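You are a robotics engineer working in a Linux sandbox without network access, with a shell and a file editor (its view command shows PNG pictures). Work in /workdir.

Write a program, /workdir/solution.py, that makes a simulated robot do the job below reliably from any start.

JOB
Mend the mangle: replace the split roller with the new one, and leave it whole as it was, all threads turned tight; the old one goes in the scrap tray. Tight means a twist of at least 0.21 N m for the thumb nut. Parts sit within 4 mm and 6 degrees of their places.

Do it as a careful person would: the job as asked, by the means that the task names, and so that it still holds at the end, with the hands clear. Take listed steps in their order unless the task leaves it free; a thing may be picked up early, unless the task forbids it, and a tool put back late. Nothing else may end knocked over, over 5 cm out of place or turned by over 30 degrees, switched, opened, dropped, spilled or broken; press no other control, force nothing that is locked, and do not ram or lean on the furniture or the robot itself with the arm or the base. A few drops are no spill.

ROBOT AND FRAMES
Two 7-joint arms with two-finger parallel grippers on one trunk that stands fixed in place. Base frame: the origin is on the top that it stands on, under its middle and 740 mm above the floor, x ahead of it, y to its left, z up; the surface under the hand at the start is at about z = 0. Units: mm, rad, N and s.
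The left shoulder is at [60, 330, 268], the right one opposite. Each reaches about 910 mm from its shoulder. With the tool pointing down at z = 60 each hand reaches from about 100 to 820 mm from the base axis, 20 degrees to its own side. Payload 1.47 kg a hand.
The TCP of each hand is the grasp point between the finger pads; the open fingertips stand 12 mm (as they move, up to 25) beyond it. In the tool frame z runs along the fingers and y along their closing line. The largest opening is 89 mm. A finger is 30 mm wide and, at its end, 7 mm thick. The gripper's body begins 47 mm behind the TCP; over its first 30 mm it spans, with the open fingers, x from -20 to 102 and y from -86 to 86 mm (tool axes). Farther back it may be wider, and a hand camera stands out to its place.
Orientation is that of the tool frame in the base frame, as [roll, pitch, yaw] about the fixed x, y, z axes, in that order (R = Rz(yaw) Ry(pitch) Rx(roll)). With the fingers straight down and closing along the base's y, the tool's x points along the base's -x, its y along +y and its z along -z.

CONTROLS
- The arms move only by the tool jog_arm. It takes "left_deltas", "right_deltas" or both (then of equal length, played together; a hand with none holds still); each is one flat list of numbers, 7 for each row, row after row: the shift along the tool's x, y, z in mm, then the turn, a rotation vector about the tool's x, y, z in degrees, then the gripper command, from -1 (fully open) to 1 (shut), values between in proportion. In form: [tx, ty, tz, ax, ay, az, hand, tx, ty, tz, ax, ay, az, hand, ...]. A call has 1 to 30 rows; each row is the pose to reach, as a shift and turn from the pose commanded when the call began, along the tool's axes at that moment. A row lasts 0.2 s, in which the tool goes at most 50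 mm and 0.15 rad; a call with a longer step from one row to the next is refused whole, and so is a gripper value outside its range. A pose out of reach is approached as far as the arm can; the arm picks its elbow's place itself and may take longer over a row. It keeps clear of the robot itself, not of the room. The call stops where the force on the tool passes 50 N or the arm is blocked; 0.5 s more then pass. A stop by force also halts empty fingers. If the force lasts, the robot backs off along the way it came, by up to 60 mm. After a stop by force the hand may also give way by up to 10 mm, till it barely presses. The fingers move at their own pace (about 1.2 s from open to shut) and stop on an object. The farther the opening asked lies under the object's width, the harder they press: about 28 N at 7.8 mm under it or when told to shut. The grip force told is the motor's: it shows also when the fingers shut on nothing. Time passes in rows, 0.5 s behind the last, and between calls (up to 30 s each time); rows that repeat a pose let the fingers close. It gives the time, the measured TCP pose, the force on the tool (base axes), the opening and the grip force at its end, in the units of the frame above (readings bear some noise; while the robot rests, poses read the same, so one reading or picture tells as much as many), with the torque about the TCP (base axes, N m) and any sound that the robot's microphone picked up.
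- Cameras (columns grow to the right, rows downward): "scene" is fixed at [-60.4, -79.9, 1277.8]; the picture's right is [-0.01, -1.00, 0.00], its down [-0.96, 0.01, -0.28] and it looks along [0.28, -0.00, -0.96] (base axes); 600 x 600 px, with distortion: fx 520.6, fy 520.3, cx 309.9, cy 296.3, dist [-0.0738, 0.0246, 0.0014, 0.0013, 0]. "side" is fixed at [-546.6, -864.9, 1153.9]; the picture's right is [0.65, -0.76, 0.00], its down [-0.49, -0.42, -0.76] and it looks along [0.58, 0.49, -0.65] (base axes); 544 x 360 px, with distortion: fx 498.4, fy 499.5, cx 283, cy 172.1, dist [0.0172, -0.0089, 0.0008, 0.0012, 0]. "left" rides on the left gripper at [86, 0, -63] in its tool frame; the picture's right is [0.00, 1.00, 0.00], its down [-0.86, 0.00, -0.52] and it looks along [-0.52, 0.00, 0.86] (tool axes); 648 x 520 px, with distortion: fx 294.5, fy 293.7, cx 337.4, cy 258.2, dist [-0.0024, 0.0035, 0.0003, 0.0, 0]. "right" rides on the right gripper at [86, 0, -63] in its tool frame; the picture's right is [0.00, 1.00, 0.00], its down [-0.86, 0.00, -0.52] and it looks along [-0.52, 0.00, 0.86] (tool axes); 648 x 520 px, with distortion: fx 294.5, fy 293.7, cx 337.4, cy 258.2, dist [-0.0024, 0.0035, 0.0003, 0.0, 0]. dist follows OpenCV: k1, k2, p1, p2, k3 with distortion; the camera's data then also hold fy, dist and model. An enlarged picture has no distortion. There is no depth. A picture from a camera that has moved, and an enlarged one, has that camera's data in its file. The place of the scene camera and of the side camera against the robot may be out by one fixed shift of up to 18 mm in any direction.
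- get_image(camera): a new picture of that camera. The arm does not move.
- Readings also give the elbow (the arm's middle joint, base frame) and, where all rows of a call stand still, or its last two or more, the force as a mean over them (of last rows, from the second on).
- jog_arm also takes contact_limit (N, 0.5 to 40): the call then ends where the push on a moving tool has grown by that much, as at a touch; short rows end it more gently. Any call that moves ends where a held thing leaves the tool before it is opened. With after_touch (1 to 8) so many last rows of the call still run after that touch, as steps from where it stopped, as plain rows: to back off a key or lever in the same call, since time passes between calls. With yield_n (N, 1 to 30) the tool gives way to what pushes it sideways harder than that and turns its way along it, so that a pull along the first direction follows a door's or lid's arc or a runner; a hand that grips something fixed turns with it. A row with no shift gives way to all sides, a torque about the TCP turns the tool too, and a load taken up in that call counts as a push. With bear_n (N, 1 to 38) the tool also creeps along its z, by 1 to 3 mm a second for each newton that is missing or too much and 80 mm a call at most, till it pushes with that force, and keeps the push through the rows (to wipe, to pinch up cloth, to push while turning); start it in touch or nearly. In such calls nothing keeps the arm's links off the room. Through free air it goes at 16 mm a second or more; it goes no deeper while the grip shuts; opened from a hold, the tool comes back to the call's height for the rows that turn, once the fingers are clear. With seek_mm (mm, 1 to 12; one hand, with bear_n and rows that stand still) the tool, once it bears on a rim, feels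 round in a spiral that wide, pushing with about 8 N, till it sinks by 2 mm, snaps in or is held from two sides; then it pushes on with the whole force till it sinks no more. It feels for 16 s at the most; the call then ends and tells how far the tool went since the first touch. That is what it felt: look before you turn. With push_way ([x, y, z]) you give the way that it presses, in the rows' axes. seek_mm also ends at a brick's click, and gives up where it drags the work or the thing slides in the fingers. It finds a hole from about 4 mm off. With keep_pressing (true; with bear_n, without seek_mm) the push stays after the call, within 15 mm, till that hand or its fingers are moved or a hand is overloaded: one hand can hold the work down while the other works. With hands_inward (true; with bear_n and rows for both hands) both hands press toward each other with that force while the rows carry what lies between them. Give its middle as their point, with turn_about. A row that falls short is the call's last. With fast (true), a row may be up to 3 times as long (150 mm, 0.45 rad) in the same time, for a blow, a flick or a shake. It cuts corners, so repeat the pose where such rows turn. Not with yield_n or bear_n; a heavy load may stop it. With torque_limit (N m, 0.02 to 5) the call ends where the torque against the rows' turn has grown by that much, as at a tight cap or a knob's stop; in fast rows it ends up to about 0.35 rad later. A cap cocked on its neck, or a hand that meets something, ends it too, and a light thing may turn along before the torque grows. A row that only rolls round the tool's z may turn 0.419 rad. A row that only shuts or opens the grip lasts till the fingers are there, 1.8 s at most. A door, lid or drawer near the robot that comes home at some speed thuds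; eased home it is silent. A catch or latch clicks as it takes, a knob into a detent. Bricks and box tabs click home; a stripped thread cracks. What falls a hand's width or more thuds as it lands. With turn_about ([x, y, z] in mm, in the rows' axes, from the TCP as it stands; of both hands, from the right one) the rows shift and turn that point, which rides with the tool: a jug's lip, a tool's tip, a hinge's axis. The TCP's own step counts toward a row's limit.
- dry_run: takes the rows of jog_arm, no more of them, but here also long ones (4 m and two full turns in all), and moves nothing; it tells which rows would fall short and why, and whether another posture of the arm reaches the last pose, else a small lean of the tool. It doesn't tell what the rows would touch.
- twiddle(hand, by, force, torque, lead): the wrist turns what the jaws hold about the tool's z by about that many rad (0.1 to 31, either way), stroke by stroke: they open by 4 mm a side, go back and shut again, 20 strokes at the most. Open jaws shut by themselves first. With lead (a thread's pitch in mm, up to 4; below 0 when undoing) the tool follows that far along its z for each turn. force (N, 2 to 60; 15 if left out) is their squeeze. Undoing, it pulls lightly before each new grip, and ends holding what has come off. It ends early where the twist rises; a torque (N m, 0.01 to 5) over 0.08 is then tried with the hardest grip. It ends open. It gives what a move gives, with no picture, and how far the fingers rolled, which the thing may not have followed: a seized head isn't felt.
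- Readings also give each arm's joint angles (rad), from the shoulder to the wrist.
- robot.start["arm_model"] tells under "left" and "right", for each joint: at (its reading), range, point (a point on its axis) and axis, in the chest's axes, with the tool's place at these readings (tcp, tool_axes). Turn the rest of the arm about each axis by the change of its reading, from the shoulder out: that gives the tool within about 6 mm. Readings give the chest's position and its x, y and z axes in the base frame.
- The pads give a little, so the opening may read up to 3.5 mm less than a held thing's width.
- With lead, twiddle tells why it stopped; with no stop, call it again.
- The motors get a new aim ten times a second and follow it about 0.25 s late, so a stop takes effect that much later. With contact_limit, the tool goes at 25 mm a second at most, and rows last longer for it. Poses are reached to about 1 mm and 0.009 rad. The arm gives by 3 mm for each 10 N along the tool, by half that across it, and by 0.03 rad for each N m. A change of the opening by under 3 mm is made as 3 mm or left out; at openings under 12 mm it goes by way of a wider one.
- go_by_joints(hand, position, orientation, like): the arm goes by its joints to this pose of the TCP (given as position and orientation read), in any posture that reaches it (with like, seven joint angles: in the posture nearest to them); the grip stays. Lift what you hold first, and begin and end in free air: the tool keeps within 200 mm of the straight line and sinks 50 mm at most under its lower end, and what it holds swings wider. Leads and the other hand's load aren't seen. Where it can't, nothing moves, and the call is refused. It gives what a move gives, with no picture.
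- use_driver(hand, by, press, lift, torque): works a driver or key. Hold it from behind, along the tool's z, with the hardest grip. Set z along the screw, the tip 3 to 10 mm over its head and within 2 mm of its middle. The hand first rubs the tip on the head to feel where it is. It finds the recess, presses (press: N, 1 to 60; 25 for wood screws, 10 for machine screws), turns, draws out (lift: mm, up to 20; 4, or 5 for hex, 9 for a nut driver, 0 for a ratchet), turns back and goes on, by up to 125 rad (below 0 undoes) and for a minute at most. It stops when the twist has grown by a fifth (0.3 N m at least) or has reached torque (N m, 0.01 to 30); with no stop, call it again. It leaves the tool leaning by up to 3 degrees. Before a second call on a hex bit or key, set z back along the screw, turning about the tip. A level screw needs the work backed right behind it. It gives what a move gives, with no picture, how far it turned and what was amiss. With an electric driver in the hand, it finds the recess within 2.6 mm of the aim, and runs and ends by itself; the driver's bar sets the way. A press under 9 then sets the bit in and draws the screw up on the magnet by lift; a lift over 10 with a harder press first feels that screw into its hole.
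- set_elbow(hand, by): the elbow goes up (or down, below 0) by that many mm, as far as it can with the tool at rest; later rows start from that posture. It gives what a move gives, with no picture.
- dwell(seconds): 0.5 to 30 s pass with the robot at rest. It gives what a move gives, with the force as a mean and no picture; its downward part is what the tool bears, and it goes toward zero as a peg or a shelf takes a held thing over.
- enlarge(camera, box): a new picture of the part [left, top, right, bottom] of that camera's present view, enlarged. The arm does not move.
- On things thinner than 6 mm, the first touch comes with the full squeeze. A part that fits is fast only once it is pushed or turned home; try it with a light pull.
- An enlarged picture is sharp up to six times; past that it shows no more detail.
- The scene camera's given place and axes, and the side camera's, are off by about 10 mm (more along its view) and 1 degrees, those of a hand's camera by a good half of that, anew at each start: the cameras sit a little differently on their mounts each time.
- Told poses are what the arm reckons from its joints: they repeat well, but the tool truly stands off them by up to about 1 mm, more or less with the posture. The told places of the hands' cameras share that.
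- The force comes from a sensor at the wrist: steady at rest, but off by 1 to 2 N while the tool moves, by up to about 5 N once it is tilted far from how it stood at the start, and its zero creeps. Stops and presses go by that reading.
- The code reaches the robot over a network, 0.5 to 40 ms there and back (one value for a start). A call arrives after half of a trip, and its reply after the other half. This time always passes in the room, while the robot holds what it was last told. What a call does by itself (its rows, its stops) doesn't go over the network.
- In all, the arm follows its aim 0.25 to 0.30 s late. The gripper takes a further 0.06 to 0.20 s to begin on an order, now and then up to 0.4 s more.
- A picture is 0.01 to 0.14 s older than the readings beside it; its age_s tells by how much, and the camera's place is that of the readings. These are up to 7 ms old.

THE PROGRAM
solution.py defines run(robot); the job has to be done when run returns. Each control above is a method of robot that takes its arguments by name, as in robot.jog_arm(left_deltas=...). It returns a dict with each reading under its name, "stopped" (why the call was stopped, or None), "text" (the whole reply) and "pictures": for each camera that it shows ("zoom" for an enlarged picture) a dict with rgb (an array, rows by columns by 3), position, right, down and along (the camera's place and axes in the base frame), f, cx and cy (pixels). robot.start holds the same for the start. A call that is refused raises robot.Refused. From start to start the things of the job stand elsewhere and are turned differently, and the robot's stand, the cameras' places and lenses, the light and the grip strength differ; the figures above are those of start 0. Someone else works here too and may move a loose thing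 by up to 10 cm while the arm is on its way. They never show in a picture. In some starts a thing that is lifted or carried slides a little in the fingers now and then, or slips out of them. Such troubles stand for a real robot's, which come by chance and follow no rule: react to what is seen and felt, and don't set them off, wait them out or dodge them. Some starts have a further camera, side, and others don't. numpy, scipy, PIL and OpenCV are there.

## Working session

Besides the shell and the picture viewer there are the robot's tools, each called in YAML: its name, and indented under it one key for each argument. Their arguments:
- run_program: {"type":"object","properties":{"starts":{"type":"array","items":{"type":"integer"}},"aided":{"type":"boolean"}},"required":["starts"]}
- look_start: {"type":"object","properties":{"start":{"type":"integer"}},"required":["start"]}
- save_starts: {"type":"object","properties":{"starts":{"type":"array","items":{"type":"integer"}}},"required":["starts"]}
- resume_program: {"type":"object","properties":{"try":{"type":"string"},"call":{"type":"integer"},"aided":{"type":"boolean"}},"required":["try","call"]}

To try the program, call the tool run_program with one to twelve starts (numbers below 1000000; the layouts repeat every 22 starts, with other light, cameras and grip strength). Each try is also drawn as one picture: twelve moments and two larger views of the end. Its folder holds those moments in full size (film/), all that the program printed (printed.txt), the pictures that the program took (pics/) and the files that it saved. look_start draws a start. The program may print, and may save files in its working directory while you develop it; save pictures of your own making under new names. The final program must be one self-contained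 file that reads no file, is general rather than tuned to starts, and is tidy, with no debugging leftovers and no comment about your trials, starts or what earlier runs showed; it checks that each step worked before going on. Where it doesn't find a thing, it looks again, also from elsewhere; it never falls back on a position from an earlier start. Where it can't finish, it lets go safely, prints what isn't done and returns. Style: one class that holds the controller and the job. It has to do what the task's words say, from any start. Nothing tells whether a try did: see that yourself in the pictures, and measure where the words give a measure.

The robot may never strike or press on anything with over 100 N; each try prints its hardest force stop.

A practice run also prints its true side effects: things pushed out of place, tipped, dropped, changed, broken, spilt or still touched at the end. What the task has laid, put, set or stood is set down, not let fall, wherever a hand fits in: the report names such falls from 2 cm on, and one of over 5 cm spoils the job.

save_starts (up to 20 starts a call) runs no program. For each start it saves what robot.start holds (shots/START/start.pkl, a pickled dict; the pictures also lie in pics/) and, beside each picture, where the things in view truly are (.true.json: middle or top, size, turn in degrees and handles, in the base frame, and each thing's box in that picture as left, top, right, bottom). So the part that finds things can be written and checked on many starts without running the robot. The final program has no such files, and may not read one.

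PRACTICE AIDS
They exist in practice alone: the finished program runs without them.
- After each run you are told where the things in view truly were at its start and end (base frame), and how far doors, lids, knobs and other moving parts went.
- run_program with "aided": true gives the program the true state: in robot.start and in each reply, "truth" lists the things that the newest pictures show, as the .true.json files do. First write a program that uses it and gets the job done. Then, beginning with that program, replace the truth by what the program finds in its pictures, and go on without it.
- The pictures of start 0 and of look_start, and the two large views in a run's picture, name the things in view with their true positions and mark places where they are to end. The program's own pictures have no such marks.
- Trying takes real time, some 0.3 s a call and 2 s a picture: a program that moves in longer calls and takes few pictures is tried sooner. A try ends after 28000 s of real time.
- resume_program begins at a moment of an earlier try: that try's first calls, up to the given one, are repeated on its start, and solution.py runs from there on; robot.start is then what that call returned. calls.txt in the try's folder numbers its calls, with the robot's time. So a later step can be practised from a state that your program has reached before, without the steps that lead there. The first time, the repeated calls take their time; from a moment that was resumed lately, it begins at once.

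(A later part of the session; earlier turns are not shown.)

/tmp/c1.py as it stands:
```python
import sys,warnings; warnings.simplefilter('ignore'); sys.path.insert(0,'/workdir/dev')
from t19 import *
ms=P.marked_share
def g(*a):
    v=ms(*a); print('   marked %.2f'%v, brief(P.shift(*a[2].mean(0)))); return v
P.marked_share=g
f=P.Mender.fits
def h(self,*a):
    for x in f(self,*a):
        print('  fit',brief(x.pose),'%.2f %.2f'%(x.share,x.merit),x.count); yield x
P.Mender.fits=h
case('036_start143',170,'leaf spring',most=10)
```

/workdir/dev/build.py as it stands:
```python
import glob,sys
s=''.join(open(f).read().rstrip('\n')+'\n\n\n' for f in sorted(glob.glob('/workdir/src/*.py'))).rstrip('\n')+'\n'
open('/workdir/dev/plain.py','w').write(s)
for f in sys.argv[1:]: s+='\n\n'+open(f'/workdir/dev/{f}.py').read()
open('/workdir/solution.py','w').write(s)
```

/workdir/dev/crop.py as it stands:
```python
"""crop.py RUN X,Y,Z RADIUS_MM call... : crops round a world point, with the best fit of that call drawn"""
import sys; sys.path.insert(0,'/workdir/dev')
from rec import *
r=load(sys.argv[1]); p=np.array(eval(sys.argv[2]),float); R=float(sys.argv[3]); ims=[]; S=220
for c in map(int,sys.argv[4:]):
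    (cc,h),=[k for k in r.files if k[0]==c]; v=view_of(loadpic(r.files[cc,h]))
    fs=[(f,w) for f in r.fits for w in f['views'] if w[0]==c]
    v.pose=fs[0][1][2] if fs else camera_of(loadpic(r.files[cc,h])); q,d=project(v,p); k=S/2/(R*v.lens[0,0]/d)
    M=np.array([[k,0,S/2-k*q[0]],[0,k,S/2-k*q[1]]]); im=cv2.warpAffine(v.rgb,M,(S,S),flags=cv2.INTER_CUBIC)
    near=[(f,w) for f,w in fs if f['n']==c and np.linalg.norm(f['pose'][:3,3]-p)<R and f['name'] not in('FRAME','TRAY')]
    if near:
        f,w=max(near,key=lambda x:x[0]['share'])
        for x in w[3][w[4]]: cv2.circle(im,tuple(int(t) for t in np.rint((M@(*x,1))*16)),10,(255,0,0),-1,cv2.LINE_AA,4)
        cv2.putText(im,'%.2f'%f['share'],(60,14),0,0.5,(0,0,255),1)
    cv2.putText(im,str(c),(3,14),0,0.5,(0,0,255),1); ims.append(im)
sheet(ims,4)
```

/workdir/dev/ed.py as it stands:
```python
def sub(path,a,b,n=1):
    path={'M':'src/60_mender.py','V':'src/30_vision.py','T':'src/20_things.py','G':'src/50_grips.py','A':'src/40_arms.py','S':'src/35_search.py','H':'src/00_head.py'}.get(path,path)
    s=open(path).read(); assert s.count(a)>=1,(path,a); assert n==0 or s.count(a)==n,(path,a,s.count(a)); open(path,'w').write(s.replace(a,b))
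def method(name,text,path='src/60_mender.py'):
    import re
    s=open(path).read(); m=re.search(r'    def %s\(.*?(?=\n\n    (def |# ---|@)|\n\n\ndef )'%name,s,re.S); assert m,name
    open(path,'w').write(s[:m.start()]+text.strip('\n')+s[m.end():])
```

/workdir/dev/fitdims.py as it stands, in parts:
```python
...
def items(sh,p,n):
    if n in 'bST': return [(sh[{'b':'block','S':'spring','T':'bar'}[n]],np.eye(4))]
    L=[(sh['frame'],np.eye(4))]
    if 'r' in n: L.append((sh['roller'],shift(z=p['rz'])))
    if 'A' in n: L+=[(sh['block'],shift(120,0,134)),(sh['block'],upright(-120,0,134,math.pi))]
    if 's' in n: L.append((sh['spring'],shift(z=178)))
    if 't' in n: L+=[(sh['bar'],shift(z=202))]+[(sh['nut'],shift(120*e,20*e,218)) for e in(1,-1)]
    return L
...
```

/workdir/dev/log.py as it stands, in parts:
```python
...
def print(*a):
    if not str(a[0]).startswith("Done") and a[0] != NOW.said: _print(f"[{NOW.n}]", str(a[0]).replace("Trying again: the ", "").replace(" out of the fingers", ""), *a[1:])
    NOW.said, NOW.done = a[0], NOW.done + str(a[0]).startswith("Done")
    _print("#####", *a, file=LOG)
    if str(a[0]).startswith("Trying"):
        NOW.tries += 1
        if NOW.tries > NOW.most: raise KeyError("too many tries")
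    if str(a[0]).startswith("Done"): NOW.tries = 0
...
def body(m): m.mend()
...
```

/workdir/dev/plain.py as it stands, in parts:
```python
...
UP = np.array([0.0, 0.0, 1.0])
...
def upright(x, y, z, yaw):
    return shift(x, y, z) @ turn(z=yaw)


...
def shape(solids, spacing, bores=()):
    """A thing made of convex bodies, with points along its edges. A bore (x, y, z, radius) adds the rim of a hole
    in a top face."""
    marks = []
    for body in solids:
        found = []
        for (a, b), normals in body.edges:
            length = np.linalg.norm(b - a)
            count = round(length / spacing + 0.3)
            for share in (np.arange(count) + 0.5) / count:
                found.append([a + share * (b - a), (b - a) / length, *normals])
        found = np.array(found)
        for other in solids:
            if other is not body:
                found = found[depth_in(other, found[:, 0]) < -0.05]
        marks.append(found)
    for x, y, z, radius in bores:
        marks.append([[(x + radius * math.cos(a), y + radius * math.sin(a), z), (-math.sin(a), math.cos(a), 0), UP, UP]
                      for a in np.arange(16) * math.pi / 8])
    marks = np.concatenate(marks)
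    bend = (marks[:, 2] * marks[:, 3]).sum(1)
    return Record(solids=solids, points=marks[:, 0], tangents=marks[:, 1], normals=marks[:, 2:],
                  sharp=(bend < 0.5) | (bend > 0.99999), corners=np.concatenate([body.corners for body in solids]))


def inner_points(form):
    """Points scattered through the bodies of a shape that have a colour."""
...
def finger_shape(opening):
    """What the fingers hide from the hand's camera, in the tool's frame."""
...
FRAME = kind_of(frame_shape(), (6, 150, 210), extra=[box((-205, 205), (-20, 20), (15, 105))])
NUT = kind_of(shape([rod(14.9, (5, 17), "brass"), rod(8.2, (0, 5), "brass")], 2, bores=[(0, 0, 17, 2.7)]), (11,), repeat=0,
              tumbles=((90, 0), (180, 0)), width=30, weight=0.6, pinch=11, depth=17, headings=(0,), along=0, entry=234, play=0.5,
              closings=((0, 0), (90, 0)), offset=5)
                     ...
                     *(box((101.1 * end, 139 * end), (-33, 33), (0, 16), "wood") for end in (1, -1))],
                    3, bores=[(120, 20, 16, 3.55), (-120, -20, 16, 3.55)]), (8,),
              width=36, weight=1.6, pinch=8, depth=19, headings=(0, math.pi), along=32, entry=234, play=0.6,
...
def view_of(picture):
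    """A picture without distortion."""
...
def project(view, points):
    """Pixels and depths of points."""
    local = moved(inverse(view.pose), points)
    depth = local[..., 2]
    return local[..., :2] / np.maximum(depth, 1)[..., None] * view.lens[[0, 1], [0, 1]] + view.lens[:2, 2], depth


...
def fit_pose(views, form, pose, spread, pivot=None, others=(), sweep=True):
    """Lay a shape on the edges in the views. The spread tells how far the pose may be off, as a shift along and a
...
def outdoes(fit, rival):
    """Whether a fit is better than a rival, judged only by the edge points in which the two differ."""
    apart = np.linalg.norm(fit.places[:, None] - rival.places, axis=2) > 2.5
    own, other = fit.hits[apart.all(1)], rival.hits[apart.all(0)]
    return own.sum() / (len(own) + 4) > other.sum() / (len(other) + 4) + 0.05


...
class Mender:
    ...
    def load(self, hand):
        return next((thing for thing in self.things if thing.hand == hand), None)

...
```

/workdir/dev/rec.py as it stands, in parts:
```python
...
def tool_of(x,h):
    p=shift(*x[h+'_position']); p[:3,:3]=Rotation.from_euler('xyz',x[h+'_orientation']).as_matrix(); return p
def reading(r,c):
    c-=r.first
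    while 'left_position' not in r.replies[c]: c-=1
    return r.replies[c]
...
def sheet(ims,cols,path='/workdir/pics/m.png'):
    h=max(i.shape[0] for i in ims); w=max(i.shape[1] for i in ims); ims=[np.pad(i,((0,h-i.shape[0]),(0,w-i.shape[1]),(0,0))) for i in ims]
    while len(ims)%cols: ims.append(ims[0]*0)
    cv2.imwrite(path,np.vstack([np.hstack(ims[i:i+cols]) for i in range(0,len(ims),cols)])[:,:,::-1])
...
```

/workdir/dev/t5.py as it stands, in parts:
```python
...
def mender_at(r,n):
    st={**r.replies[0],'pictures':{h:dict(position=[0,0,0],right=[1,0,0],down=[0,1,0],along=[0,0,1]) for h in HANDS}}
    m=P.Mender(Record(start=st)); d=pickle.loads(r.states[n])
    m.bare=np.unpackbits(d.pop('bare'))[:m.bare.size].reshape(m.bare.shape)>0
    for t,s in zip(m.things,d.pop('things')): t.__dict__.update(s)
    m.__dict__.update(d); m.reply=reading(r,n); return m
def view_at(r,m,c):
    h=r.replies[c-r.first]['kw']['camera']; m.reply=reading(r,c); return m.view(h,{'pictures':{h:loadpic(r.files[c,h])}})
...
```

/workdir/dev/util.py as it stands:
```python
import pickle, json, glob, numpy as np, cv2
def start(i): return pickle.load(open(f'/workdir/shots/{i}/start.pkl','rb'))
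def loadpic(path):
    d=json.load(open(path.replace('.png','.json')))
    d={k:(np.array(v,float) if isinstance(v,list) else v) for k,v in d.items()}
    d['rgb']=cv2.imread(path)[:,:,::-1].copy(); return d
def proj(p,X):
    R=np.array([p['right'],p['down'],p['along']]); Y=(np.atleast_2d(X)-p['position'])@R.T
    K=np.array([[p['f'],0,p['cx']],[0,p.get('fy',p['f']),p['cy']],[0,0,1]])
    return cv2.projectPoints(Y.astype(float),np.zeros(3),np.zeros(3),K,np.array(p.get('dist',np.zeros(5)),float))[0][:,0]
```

View /workdir/pics/m.png

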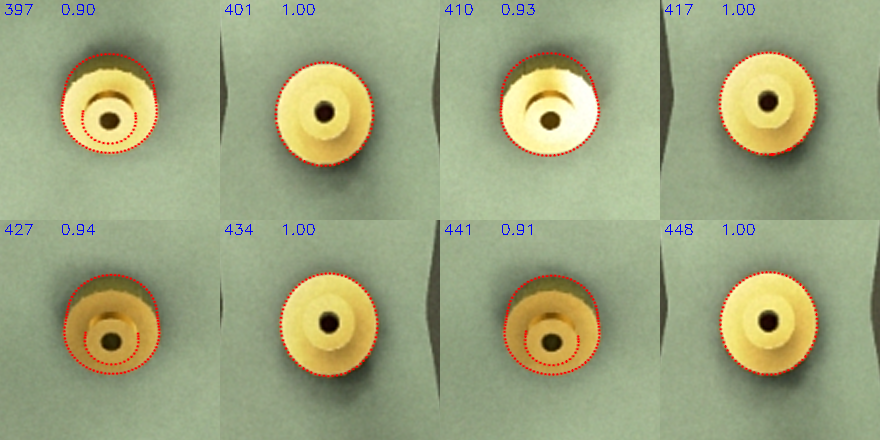

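```bash
cd /workdir; cat dev/t21.py; sed -n 1,60p dev/rec.py
```

```text
import sys,warnings,glob,time,re; warnings.simplefilter('ignore'); sys.path.insert(0,'/workdir/dev')
from t5 import *
out=[]; ims=[]
for d in sorted(glob.glob('/workdir/runs/033_*')+glob.glob('/workdir/runs/022_*')+glob.glob('/workdir/runs/020_*')):
    run=d.split('/')[-1]
    try: r=load(run)
    except Exception as e: continue
    best={}
    for f in r.fits:
        if f['name']=='NUT' and f['who'] in('fitted','has_stayed') and f['pose'][2,3]<20 and abs(f['pose'][2,2])>0.95 and f['share']>0.7:
            for w in f['views']:
                if w[0] and f['share']>best.get(w[0],(0,))[0] and len(w[3])>20: best[w[0]]=(f['share'],f,w)
    for c,(s,f,w) in sorted(best.items()):
        v=view_of(loadpic(r.files[c,w[1]])); v.pose=w[2]; x=reading(r,c)
        v.covers=[(finger_shape(np.clip(x[w[1]+'_width'],0,89)),tool_of(x,w[1]))]; v.balls=Record(centres=np.array([[0,0,-5000.]]),radii=np.ones(1))
        fs=[fit_pose([v],NUT.form,upright(*f['pose'][:2,3],0,0)@NUT.rests[k],[3,3,0,0,0,0.25]) for k in(0,2)]
        a,b=fs; apart=np.linalg.norm(a.places[:,None]-b.places,axis=2)>2.5
        own,oth=a.hits[apart.all(1)],b.hits[apart.all(0)]
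        q,dd=project(v,f['pose'][:3,3]*(1,1,0)+(0,0,10)); S=64; k=S/2/(22*v.lens[0,0]/dd)
        im=cv2.warpAffine(v.rgb,np.array([[k,0,S/2-k*q[0]],[0,k,S/2-k*q[1]]]),(S,S),flags=cv2.INTER_CUBIC)
        out.append((run[:3]+run[-3:],c,dd,a.share,b.share,own.sum(),len(own),oth.sum(),len(oth),im))
pickle.dump(out,open('/tmp/nuts.pkl','wb'))
out.sort(key=lambda o:o[5]/(o[6]+4)-o[7]/(o[8]+4))
print(len(out))
for i,o in enumerate(out[:48]): print(i,o[0],o[1],'d%.0f up %.2f dn %.2f'%o[2:5],'%d/%d %d/%d'%o[5:9])
sheet([o[-1] for o in out[:96]],12)
import sys,pickle,glob,json,numpy as np,cv2
sys.path.insert(0,'/workdir/dev')
from plain import *
from util import loadpic
np.set_printoptions(precision=2,suppress=True,linewidth=200)
def load(name):
    d=glob.glob(f'/workdir/runs/{name}*')[0]; r=Record(**pickle.load(open(d+'/record.pkl','rb'))); r.dir=d
    first=r.replies[0].get('first',0)
    files=sorted((f for f in glob.glob(d+'/pics/*.png') if not f.split('/')[-1].startswith('000')),key=lambda f:int(f.split('/')[-1].split('_')[0]))
    calls=[i+first for i,x in enumerate(r.replies) if x.get('name') in('get_image','enlarge')]
    files=files[len(files)-len(calls):]
    r.files={(c,r.replies[c-first]['kw']['camera']):f for c,f in zip(calls,files)}
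    for h in HANDS: r.files[0,h]=f'{d}/pics/000_{h}.png'
    r.first=first
    return r
def tool_of(x,h):
    p=shift(*x[h+'_position']); p[:3,:3]=Rotation.from_euler('xyz',x[h+'_orientation']).as_matrix(); return p
def reading(r,c):
    c-=r.first
    while 'left_position' not in r.replies[c]: c-=1
    return r.replies[c]
def overlay(r,f,scale=1.5,crop=False,k=0):
    c,h,pose,px,out=f['views'][k]; v=view_of(loadpic(r.files[c,h]))
    im=cv2.resize(v.rgb,None,fx=scale,fy=scale,interpolation=cv2.INTER_CUBIC)
    for q,o in zip(px,out): cv2.circle(im,tuple(int(v) for v in np.rint(((q+0.5)*scale-0.5)*16)),12,(255,0,0) if o else (255,0,255),-1,cv2.LINE_AA,4)
    if crop and len(px):
        a=np.maximum((px.min(0)-25)*scale,0).astype(int); b=((px.max(0)+25)*scale).astype(int); im=im[a[1]:b[1],a[0]:b[0]].copy()
    cv2.putText(im,'%d %s %s %.2f n%d'%(c,f['name'],f['who'][-8:],f['share'],f['count']),(3,14),0,0.5,(255,255,0),1)
    return im
def sheet(ims,cols,path='/workdir/pics/m.png'):
    h=max(i.shape[0] for i in ims); w=max(i.shape[1] for i in ims); ims=[np.pad(i,((0,h-i.shape[0]),(0,w-i.shape[1]),(0,0))) for i in ims]
    while len(ims)%cols: ims.append(ims[0]*0)
    cv2.imwrite(path,np.vstack([np.hstack(ims[i:i+cols]) for i in range(0,len(ims),cols)])[:,:,::-1])
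if __name__=='__main__':
    r=load(sys.argv[1]); scale=float(sys.argv[2]); cols=int(sys.argv[3]); ims=[]
    for a in sys.argv[4:]:
        c,_,name=a.partition(':'); crop=name.endswith('+'); name=name.rstrip('+')
        fs=[f for f in r.fits if f['n']==int(c) and f['name'].startswith(name)]
        if fs:
            f=max(fs,key=lambda f:f['share']); ims+=[overlay(r,f,scale,crop,k) for k in range(len(f['views']))]
        else: ims.append(cv2.resize(loadpic([v for k,v in r.files.items() if k[0]==int(c)][0])['rgb'],None,fx=scale,fy=scale))
    sheet(ims,cols)
```

```bash
cd /workdir; python3 - <<'E'
import sys; sys.path.insert(0,'dev')
from ed import *
sub('S','''with points along its edges. A bore (x, y, z, radius) adds the rim of a hole
    in a top face."""''','''with points along its edges. A bore (x, y, radius) adds the rims of a hole
    that goes through it from top to bottom."""''')
sub('S','''    for x, y, z, radius in bores:
        marks.append([[(x + radius * math.cos(a), y + radius * math.sin(a), z), (-math.sin(a), math.cos(a), 0), UP, UP]
                      for a in np.arange(16) * math.pi / 8])
''','''    corners = np.concatenate([body.corners for body in solids])
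    for (x, y, radius), (z, out) in itertools.product(bores, ((corners[:, 2].max(), UP), (corners[:, 2].min(), -UP))):
        marks.append([[(x + radius * math.cos(a), y + radius * math.sin(a), z), (-math.sin(a), math.cos(a), 0), out, out]
                      for a in np.arange(16) * math.pi / 8])
''')
sub('S','''corners=np.concatenate([body.corners for body in solids]))


def inner_points''','''corners=corners)


def inner_points''')
sub('T','bores=[(0, 0, 17, 2.7)]','bores=[(0, 0, 2.7)]')
sub('T','bores=[(120, 20, 16, 3.55), (-120, -20, 16, 3.55)]','bores=[(120, 20, 3.55), (-120, -20, 3.55)]')
E
python3 dev/build.py
cat > dev/t21.py <<'E'
import sys,warnings,glob,time,re; warnings.simplefilter('ignore'); sys.path.insert(0,'/workdir/dev')
from t5 import *
out=[]; ims=[]
for d in sorted(sum((glob.glob('/workdir/runs/%s_*'%k) for k in ('020','022','033','034','037')),[])):
    run=d.split('/')[-1]
    try: r=load(run)
    except Exception as e: continue
    best={}
    for f in r.fits:
        if f['name']=='NUT' and f['who'] in('fitted','has_stayed') and f['pose'][2,3]<20 and abs(f['pose'][2,2])>0.95 and f['share']>0.7:
            for w in f['views']:
                if w[0] and f['share']>best.get(w[0],(0,))[0] and len(w[3])>20: best[w[0]]=(f['share'],f,w)
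    for c,(s,f,w) in sorted(best.items()):
        try: v=view_of(loadpic(r.files[c,w[1]])); v.pose=w[2]; x=reading(r,c)
        except Exception: continue
        v.covers=[(finger_shape(np.clip(x[w[1]+'_width'],0,89)),tool_of(x,w[1]))]; v.balls=Record(centres=np.array([[0,0,-5000.]]),radii=np.ones(1))
        fs=[fit_pose([v],NUT.form,upright(*f['pose'][:2,3],0,0)@NUT.rests[k],[3,3,0,0,0,0.25]) for k in(0,2)]
        a,b=fs; apart=np.linalg.norm(a.places[:,None]-b.places,axis=2)>2.5
        own,oth=a.hits[apart.all(1)],b.hits[apart.all(0)]
        q,dd=project(v,f['pose'][:3,3]*(1,1,0)+(0,0,10)); S=64; k=S/2/(22*v.lens[0,0]/dd)
        im=cv2.warpAffine(v.rgb,np.array([[k,0,S/2-k*q[0]],[0,k,S/2-k*q[1]]]),(S,S),flags=cv2.INTER_CUBIC)
        out.append((run[:3]+run[-3:],c,dd,a.share,b.share,own.sum(),len(own),oth.sum(),len(oth),im))
pickle.dump(out,open('/tmp/nuts.pkl','wb'))
out.sort(key=lambda o:o[5]-0.3*o[6]-o[7]+0.3*o[8])
print(len(out))
for i,o in enumerate(out[:84]): print(i,o[0],o[1],'d%.0f up %.2f dn %.2f'%o[2:5],'%d/%d %d/%d'%o[5:9],'%.1f'%(o[5]-0.3*o[6]-o[7]+0.3*o[8]))
sheet([o[-1] for o in out[:96]],12)
E
python3 dev/t21.py
```

```text
335
0 033146 365 d121 up 0.51 dn 0.83 0/52 64/75 -57.1
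1 033147 420 d115 up 0.46 dn 0.85 1/53 62/76 -54.1
2 033138 641 d115 up 0.56 dn 0.84 15/71 72/89 -51.6
3 033146 348 d121 up 0.44 dn 0.78 0/51 51/74 -44.1
4 033139 354 d123 up 0.45 dn 0.76 3/51 53/75 -42.8
5 037148 419 d191 up 0.85 dn 0.94 3/16 39/40 -28.8
6 037149 441 d182 up 0.71 dn 0.94 3/16 37/39 -27.1
7 037149 455 d180 up 0.62 dn 0.91 2/16 36/40 -26.8
8 037149 477 d118 up 0.46 dn 0.91 9/33 40/49 -26.2
9 033146 361 d189 up 0.81 dn 0.94 3/16 35/40 -24.8
10 037149 427 d181 up 0.62 dn 0.92 3/16 34/40 -23.8
11 033138 637 d183 up 0.87 dn 0.84 2/16 29/40 -19.8
12 037149 397 d181 up 0.86 dn 0.88 3/16 30/40 -19.8
13 033138 624 d184 up 0.87 dn 0.83 2/16 28/40 -18.8
14 037148 365 d484 up 0.21 dn 0.31 0/39 24/62 -17.1
15 033147 416 d184 up 0.89 dn 0.82 2/16 25/39 -16.1
16 037149 410 d176 up 0.92 dn 0.85 2/16 24/40 -14.8
17 037148 426 d129 up 0.89 dn 0.90 10/16 29/31 -14.5
18 033139 350 d188 up 0.93 dn 0.79 2/16 23/40 -13.8
19 022132 440 d518 up 0.46 dn 0.57 10/37 27/50 -13.1
20 034147 84 d126 up 0.71 dn 0.83 11/21 28/34 -13.1
21 033146 358 d431 up 0.92 dn 0.87 6/10 26/33 -13.1
22 033146 344 d188 up 0.89 dn 0.78 3/16 22/39 -12.1
23 033139 347 d204 up 1.00 dn 1.00 16/16 32/32 -11.2
24 022132 429 d564 up 0.49 dn 0.45 0/33 16/49 -11.2
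25 037149 469 d182 up 0.90 dn 0.79 2/16 19/40 -9.8
26 033138 634 d204 up 0.97 dn 0.88 0/10 13/21 -9.7
27 034147 68 d183 up 0.89 dn 0.78 3/16 19/39 -9.1
28 037148 422 d203 up 1.00 dn 1.00 16/16 29/29 -9.1
29 034147 80 d199 up 1.00 dn 0.98 15/16 28/30 -8.8
30 020123 123 d471 up 0.60 dn 0.61 0/4 12/16 -8.4
31 022132 521 d564 up 0.45 dn 0.43 1/4 12/14 -8.0
32 020123 56 d585 up 0.68 dn 0.77 9/22 16/19 -7.9
33 020123 258 d458 up 0.55 dn 0.56 2/6 13/17 -7.7
34 033146 387 d496 up 0.85 dn 0.68 1/1 12/15 -6.8
35 020123 137 d394 up 0.32 dn 0.37 11/44 26/72 -6.6
36 033136 214 d581 up 0.55 dn 0.49 11/33 20/41 -6.6
37 037149 434 d192 up 1.00 dn 0.96 16/16 27/31 -6.5
38 037149 448 d192 up 1.00 dn 0.96 16/16 27/31 -6.5
39 037149 473 d192 up 1.00 dn 0.96 16/16 27/31 -6.5
40 020123 62 d523 up 0.49 dn 0.56 12/28 20/35 -5.9
41 020123 252 d458 up 0.50 dn 0.54 1/7 10/19 -5.4
42 037149 96 d458 up 0.87 dn 0.86 5/7 14/21 -4.8
43 020123 246 d457 up 0.48 dn 0.50 4/5 12/16 -4.7
44 020123 255 d458 up 0.57 dn 0.60 4/5 12/16 -4.7
45 022132 475 d564 up 0.52 dn 0.46 0/3 6/8 -4.5
46 033138 345 d383 up 0.87 dn 0.72 13/16 24/38 -4.4
47 037149 99 d460 up 0.83 dn 0.80 4/7 12/19 -4.4
48 020123 75 d474 up 0.40 dn 0.45 2/10 12/30 -4.0
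49 037149 465 d192 up 1.00 dn 0.93 16/16 24/31 -3.5
50 033146 747 d500 up 0.57 dn 0.54 0/0 7/12 -3.4
51 033146 95 d468 up 0.70 dn 0.64 2/7 9/19 -3.4
52 020123 134 d582 up 0.25 dn 0.24 0/4 5/10 -3.2
53 033138 58 d462 up 0.94 dn 0.76 2/7 9/20 -3.1
54 020123 207 d439 up 0.48 dn 0.46 1/6 7/16 -3.0
55 020123 240 d457 up 0.57 dn 0.52 4/6 10/16 -3.0
56 020123 83 d439 up 0.48 dn 0.50 1/6 7/17 -2.7
57 020123 210 d583 up 0.30 dn 0.30 0/0 5/8 -2.6
58 037149 417 d192 up 1.00 dn 0.93 16/16 23/31 -2.5
59 033146 57 d371 up 0.24 dn 0.30 10/49 18/68 -2.3
60 033147 69 d447 up 0.90 dn 0.76 3/8 10/24 -2.2
61 037149 66 d465 up 0.80 dn 0.77 5/6 10/17 -1.7
62 020123 86 d584 up 0.36 dn 0.34 0/0 4/8 -1.6
63 033146 597 d619 up 0.33 dn 0.36 0/0 3/6 -1.2
64 022129 60 d536 up 0.61 dn 0.60 0/0 4/10 -1.0
65 037149 60 d496 up 1.00 dn 0.84 0/5 4/15 -1.0
66 037149 401 d192 up 1.00 dn 0.90 16/16 22/33 -0.9
67 037149 57 d459 up 0.67 dn 0.58 0/7 4/18 -0.7
68 020123 131 d440 up 0.38 dn 0.48 3/8 8/23 -0.5
69 033146 98 d464 up 1.00 dn 0.81 3/8 7/20 -0.4
70 022130 56 d715 up 0.47 dn 0.43 0/0 0/0 0.0
71 022130 70 d796 up 0.68 dn 0.61 0/0 0/0 0.0
72 033146 150 d489 up 1.00 dn 1.00 0/0 0/0 0.0
73 022130 269 d604 up 0.64 dn 0.61 0/4 1/9 0.5
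74 022130 75 d544 up 0.57 dn 0.48 0/5 2/14 0.7
75 022130 137 d603 up 0.70 dn 0.63 0/2 1/8 0.8
76 022130 207 d545 up 0.56 dn 0.46 0/5 2/15 1.0
77 033146 115 d475 up 0.96 dn 0.81 4/5 6/16 1.3
78 037149 115 d459 up 0.77 dn 0.63 2/8 4/20 1.6
79 022130 66 d492 up 0.44 dn 0.43 10/38 10/44 1.8
80 033146 378 d307 up 0.71 dn 0.69 0/0 0/6 1.8
81 037149 105 d196 up 0.67 dn 0.58 5/16 7/29 1.9
82 022130 163 d566 up 0.55 dn 0.46 1/7 2/17 2.0
83 037149 404 d596 up 1.00 dn 0.90 0/0 0/7 2.1Traceback (most recent call last):
  File "<stdin>", line 3, in <module>
  File "/workdir/dev/ed.py", line 3, in sub
    s=open(path).read(); assert s.count(a)>=1,(path,a); assert n==0 or s.count(a)==n,(path,a,s.count(a)); open(path,'w').write(s.replace(a,b))
                                ^^^^^^^^^^^^^
AssertionError: ('src/35_search.py', 'with points along its edges. A bore (x, y, z, radius) adds the rim of a hole\n    in a top face."""')
```

View /workdir/pics/m.png

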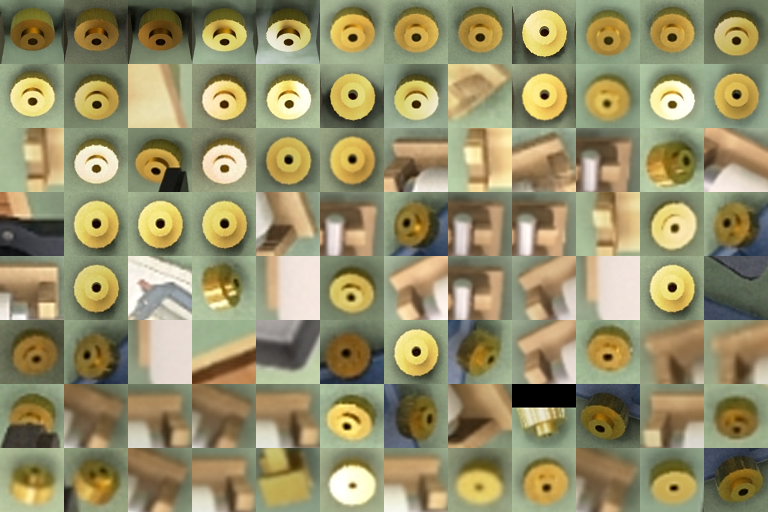

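```bash
cd /workdir; python3 - <<'E'
import sys; sys.path.insert(0,'dev')
from ed import *
S='src/10_solids.py'
sub(S,'''with points along its edges. A bore (x, y, z, radius) adds the rim of a hole
    in a top face."""''','''with points along its edges. A bore (x, y, radius) adds the rims of a hole
    that goes through it from top to bottom."""''')
sub(S,'''    for x, y, z, radius in bores:
        marks.append([[(x + radius * math.cos(a), y + radius * math.sin(a), z), (-math.sin(a), math.cos(a), 0), UP, UP]
                      for a in np.arange(16) * math.pi / 8])
''','''    corners = np.concatenate([body.corners for body in solids])
    for (x, y, radius), (z, out) in itertools.product(bores, ((corners[:, 2].max(), UP), (corners[:, 2].min(), -UP))):
        marks.append([[(x + radius * math.cos(a), y + radius * math.sin(a), z), (-math.sin(a), math.cos(a), 0), out, out]
                      for a in np.arange(16) * math.pi / 8])
''')
sub(S,'''corners=np.concatenate([body.corners for body in solids]))


def inner_points''','''corners=corners)


def inner_points''')
sub('T','bores=[(0, 0, 17, 2.7)]','bores=[(0, 0, 2.7)]')
sub('T','bores=[(120, 20, 16, 3.55), (-120, -20, 16, 3.55)]','bores=[(120, 20, 3.55), (-120, -20, 3.55)]')
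E
python3 dev/build.py
sed -i "s/^out.sort/out=[o for o in out if max(o[3:5])>0.78]; out.sort/; s/out\[:84\]/out[:72]/; s/out\[:96\]/out[:72]/" dev/t21.py; python3 dev/t21.py | paste - - | column -t -s$'\t'
```

```text
bash: column: command not found
```

View /workdir/pics/m.png

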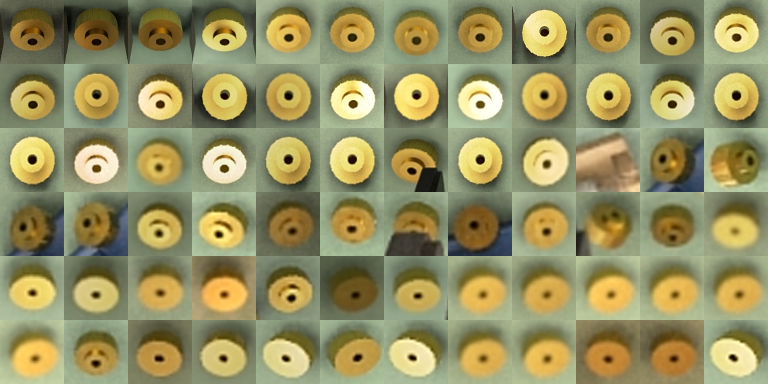

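```bash
cd /workdir; python3 - <<'E'
import pickle
out=pickle.load(open('/tmp/nuts.pkl','rb')); out=[o for o in out if max(o[3:5])>0.78]; out.sort(key=lambda o:o[5]-0.3*o[6]-o[7]+0.3*o[8])
print(len(out))
for i,o in enumerate(out):
    if 12<=i<66 or i%12==0: print(i,o[0],o[1],'d%.0f up %.2f dn %.2f'%o[2:5],'%d/%d %d/%d'%o[5:9],'%.1f'%(o[5]-0.3*o[6]-o[7]+0.3*o[8]), '%.2f'%(o[7]/(o[8]+4)-o[5]/(o[6]+4)))
E
```

```text
263
0 033147 420 d115 up 0.46 dn 0.85 1/50 77/91 -63.7 0.79
12 033138 624 d184 up 0.87 dn 0.84 0/10 37/49 -25.3 0.70
13 033139 347 d204 up 1.00 dn 1.00 0/0 31/31 -21.7 0.89
14 033147 416 d184 up 0.89 dn 0.82 0/8 33/47 -21.3 0.65
15 037148 426 d129 up 0.89 dn 0.84 0/0 30/30 -21.0 0.88
16 037148 422 d203 up 1.00 dn 1.00 0/0 29/29 -20.3 0.88
17 037149 410 d176 up 0.92 dn 0.85 0/8 32/48 -20.0 0.62
18 034147 84 d126 up 0.71 dn 0.84 0/5 28/34 -19.3 0.74
19 033146 344 d188 up 0.89 dn 0.78 0/8 31/48 -19.0 0.60
20 034147 80 d199 up 1.00 dn 0.98 0/0 28/30 -19.0 0.82
21 037149 473 d192 up 1.00 dn 0.97 0/0 28/31 -18.7 0.80
22 033139 350 d188 up 0.93 dn 0.78 0/7 30/47 -18.0 0.59
23 037149 434 d192 up 1.00 dn 0.96 0/0 27/31 -17.7 0.77
24 037149 448 d192 up 1.00 dn 0.95 0/0 26/31 -16.7 0.74
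25 034147 68 d183 up 0.89 dn 0.78 0/9 27/47 -15.6 0.53
26 033146 358 d431 up 0.92 dn 0.87 0/0 25/32 -15.4 0.69
27 037149 469 d182 up 0.90 dn 0.78 0/8 27/48 -15.0 0.52
28 037149 465 d192 up 1.00 dn 0.93 0/0 24/31 -14.7 0.69
29 037149 417 d192 up 1.00 dn 0.93 0/0 23/31 -13.7 0.66
30 033138 634 d204 up 0.97 dn 0.88 0/3 21/29 -13.2 0.64
31 037149 401 d192 up 1.00 dn 0.90 0/0 22/33 -12.1 0.59
32 033138 345 d383 up 0.87 dn 0.73 0/0 22/36 -11.2 0.55
33 020123 56 d585 up 0.68 dn 0.80 9/21 17/20 -8.3 0.35
34 037149 96 d458 up 0.87 dn 0.86 0/0 14/20 -8.0 0.58
35 033146 387 d496 up 0.85 dn 0.67 0/0 11/13 -7.1 0.65
36 037149 66 d465 up 0.80 dn 0.78 0/0 12/18 -6.6 0.55
37 037149 99 d460 up 0.83 dn 0.81 0/0 12/19 -6.3 0.52
38 033138 58 d462 up 0.94 dn 0.81 0/0 10/20 -4.0 0.42
39 033146 115 d475 up 0.96 dn 0.82 0/0 7/16 -2.2 0.35
40 033147 69 d447 up 0.90 dn 0.76 0/0 9/23 -2.1 0.33
41 033146 98 d464 up 1.00 dn 0.81 0/0 7/20 -1.0 0.29
42 033146 150 d489 up 1.00 dn 1.00 0/0 0/0 0.0 0.00
43 037149 60 d496 up 1.00 dn 0.84 0/0 4/15 0.5 0.21
44 037148 416 d431 up 0.92 dn 0.76 0/0 8/32 1.6 0.22
45 033140 60 d517 up 0.87 dn 0.71 0/0 2/13 1.9 0.12
46 037149 404 d596 up 1.00 dn 0.90 0/0 0/7 2.1 0.00
47 033143 268 d535 up 0.87 dn 0.73 0/0 0/10 3.0 0.00
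48 033144 121 d524 up 0.98 dn 0.81 0/0 0/11 3.3 0.00
49 033138 197 d511 up 0.94 dn 0.72 0/0 0/12 3.6 0.00
50 033140 170 d508 up 0.98 dn 0.78 0/0 0/12 3.6 0.00
51 033145 280 d508 up 0.95 dn 0.80 0/0 0/12 3.6 0.00
52 033138 372 d479 up 0.94 dn 0.75 0/0 1/16 3.8 0.05
53 033138 558 d502 up 1.00 dn 0.85 0/0 0/13 3.9 0.00
54 037156 103 d532 up 0.99 dn 0.86 0/0 0/13 3.9 0.00
55 033143 292 d483 up 0.94 dn 0.73 0/0 0/14 4.2 0.00
56 033143 295 d483 up 0.98 dn 0.76 0/0 0/14 4.2 0.00
57 033143 298 d483 up 0.96 dn 0.75 0/0 0/14 4.2 0.00
58 033143 301 d480 up 0.81 dn 0.65 0/0 0/14 4.2 0.00
59 033143 310 d480 up 0.88 dn 0.69 0/0 0/14 4.2 0.00
60 033143 313 d480 up 0.87 dn 0.69 0/0 0/14 4.2 0.00
61 033146 204 d501 up 1.00 dn 0.78 0/0 0/14 4.2 0.00
62 037150 99 d501 up 0.94 dn 0.76 0/0 0/14 4.2 0.00
63 022126 57 d495 up 0.87 dn 0.67 0/0 0/15 4.5 0.00
64 033136 90 d464 up 0.82 dn 0.68 0/0 0/15 4.5 0.00
65 033136 234 d451 up 0.93 dn 0.68 0/0 0/15 4.5 0.00
72 033143 304 d479 up 0.88 dn 0.69 0/0 0/16 4.8 0.00
84 033143 78 d449 up 0.80 dn 0.63 0/0 0/18 5.4 0.00
96 033143 283 d455 up 0.81 dn 0.61 0/0 0/19 5.7 0.00
108 033141 535 d407 up 0.85 dn 0.60 0/0 0/23 6.9 0.00
120 033141 529 d408 up 0.83 dn 0.59 0/0 0/24 7.2 0.00
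132 033143 141 d357 up 1.00 dn 0.77 0/0 0/32 9.6 0.00
144 020114 299 d191 up 0.93 dn 0.36 4/4 0/44 16.0 -0.50
156 020121 384 d182 up 0.89 dn 0.38 6/6 0/45 17.7 -0.60
168 037157 330 d177 up 0.94 dn 0.38 6/6 0/46 18.0 -0.60
180 020115 306 d181 up 0.89 dn 0.35 7/7 0/48 19.3 -0.64
192 037159 276 d164 up 0.90 dn 0.35 8/8 0/48 20.0 -0.67
204 033136 201 d371 up 0.88 dn 0.59 22/23 1/65 33.6 -0.80
216 020115 310 d112 up 0.95 dn 0.35 50/53 5/86 54.9 -0.82
228 020122 288 d111 up 0.93 dn 0.30 49/57 3/94 57.1 -0.77
240 034147 136 d114 up 0.98 dn 0.27 52/55 4/91 58.8 -0.84
252 037151 317 d110 up 0.92 dn 0.27 51/54 1/91 61.1 -0.87
```

```bash
cd /workdir; python3 - <<'E'
import sys; sys.path.insert(0,'dev')
from ed import *
sub('V',"own.sum() / (len(own) + 4) > other.sum() / (len(other) + 4) + 0.05","(own.sum() + 0.6) / (len(own) + 4) > (other.sum() + 0.6) / (len(other) + 4) + 0.05")
E
python3 dev/build.py; sed -i "s/^case(.*/case('037_start148',360,'second thumb',most=3)/" /tmp/c1.py; python3 /tmp/c1.py | cut -c1-150; python3 dev/crop.py 037_start148 406,25,9 150 365 368 372 375 379 383 389 416
```

```text
  fit (347.6 -46.0 0.0 | -0.0 0.0 -75.4) 0.02 0.02 42
  fit (359.1 -20.2 -0.0 | 0.0 0.0 -0.7) 1.00 0.27 16
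  fit (368.1 -76.0 0.0 | 0.0 0.0 0.0) 0.00 0.00 0
  fit (228.6 37.6 0.0 | -0.0 0.0 0.3) 0.02 0.02 42
  fit (344.1 -19.0 14.9 | 90.0 0.0 90.0) 0.00 0.00 0
  fit (383.1 -22.0 14.9 | 90.0 0.0 102.0) 0.00 0.00 0
  fit (428.1 38.0 14.9 | 90.0 0.0 0.0) 0.00 0.00 0
  fit (368.1 -73.0 17.0 | 180.0 0.0 -168.0) 0.00 0.00 0
  fit (230.1 44.0 17.0 | -180.0 -0.0 -0.0) 0.00 0.00 46
  fit (358.9 -14.6 17.0 | -180.0 -0.0 -2.1) 0.94 0.25 16
  fit (358.8 -19.8 2.2 | 1.4 0.4 -0.4) 0.94 0.25 17
  fit (368.1 -76.0 3.0 | 0.0 0.0 0.0) 0.00 0.00 0
  fit (344.1 -19.0 17.9 | 90.0 0.0 90.0) 0.00 0.00 0
  fit (383.1 -22.0 17.9 | 90.0 0.0 102.0) 0.00 0.00 0
  fit (368.1 -73.0 20.0 | 180.0 0.0 -168.0) 0.00 0.00 0
  fit (230.2 44.1 20.0 | -179.9 -0.1 0.0) 0.00 0.00 43
  fit (352.2 -53.4 0.0 | -0.0 -0.0 -74.3) 0.21 0.21 118
  fit (398.3 82.8 -0.0 | 0.0 -0.0 -0.0) 0.82 0.82 112
  fit (386.6 82.5 14.9 | 90.0 -0.0 91.0) 0.64 0.48 108
  fit (408.6 77.4 14.9 | 90.0 0.0 -116.7) 0.56 0.42 105
  fit (398.4 82.8 0.0 | -0.0 0.0 -180.0) 0.83 0.83 111
  fit (399.4 84.2 -1.2 | 4.4 -2.8 -0.6) 0.84 0.78 102
  fit (387.0 82.0 13.7 | 93.8 -0.9 91.2) 0.59 0.41 106
  fit (410.9 78.8 12.0 | 90.8 -1.8 -110.3) 0.71 0.49 90
  fit (398.0 82.8 20.9 | -176.6 -3.7 -0.8) 0.62 0.58 146
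  fit (352.8 -53.5 0.0 | -0.0 -0.0 -74.9) 0.20 0.20 168
  fit (399.0 83.6 -0.0 | 0.0 0.0 0.8) 0.85 0.85 127
  fit (400.2 97.0 14.9 | 90.0 -0.0 0.7) 0.32 0.24 170
  fit (401.7 69.4 14.9 | 90.0 0.0 -173.0) 0.48 0.36 141
  fit (399.1 83.5 0.0 | -0.0 -0.0 178.9) 0.85 0.85 125
  fit (398.7 83.6 -1.8 | 0.5 -0.0 0.0) 0.86 0.80 109
  fit (398.4 95.0 6.1 | 64.8 0.7 1.1) 0.63 0.41 109
  fit (399.7 71.4 6.8 | 66.0 0.6 -176.0) 0.64 0.41 126
  fit (399.3 83.4 19.2 | -179.8 4.4 0.6) 0.60 0.56 135
148 360 second thumb 3 views False (346.1 -47.0 0.0 | 0.0 0.0 -75.3) mid [346. -47.   8.] rest True vague False truth None 0.8s
```

View /workdir/pics/m.png

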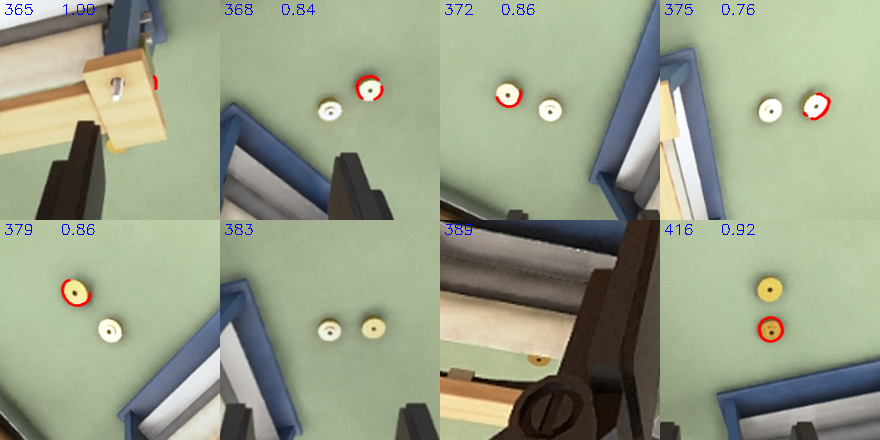

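```bash
cd /workdir; cat > /tmp/c4.py <<'E'
import sys,warnings; warnings.simplefilter('ignore'); sys.path.insert(0,'/workdir/dev')
from t5 import *
r=load('037_start148'); m=mender_at(r,364); ims=[]
for c in (368,372,375,379,383,416):
    v=view_at(r,m,c); q,d=project(v,np.array([406,25,10.])); x,y=np.rint(q).astype(int)
    print(c,v.rgb[y+4,x+4],v.rgb[y-4,x-4],'table',v.rgb[y+25,x],{k:round(float(a[y-6:y+7,x-6:x+7].mean()),2) for k,a in v.colours.items()})
    im=v.rgb//3; im[v.colours['gleam']>0]=(255,255,255); im[v.colours['brass']>0]=(255,200,0); ims.append(cv2.resize(im,None,fx=0.5,fy=0.5,interpolation=cv2.INTER_AREA))
sheet(ims,3)
E
python3 /tmp/c4.py
```

```text
368 [243 250 253] [246 246 231] table [164 178 145] {'table': 0.0, 'any': 1.0, 'blue': 0.0, 'wood': 0.01, 'pale': 0.98, 'grey': 0.0, 'brass': 0.0, 'gleam': 0.3}
372 [255 255 249] [227 222 198] table [171 186 152] {'table': 0.0, 'any': 1.0, 'blue': 0.0, 'wood': 0.04, 'pale': 0.95, 'grey': 0.0, 'brass': 0.0, 'gleam': 0.54}
375 [255 255 255] [254 254 232] table [184 200 162] {'table': 0.0, 'any': 1.0, 'blue': 0.0, 'wood': 0.03, 'pale': 0.96, 'grey': 0.0, 'brass': 0.0, 'gleam': 0.22}
379 [255 255 239] [255 255 236] table [179 194 158] {'table': 0.0, 'any': 1.0, 'blue': 0.0, 'wood': 0.22, 'pale': 0.7, 'grey': 0.0, 'brass': 0.0, 'gleam': 0.72}
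383 [231 231 206] [241 236 205] table [161 176 144] {'table': 0.06, 'any': 0.94, 'blue': 0.0, 'wood': 0.33, 'pale': 0.44, 'grey': 0.0, 'brass': 0.0, 'gleam': 0.54}
416 [214 173  83] [215 168  73] table [169 187 152] {'table': 0.0, 'any': 1.0, 'blue': 0.0, 'wood': 1.0, 'pale': 0.0, 'grey': 0.0, 'brass': 1.0, 'gleam': 1.0}
```

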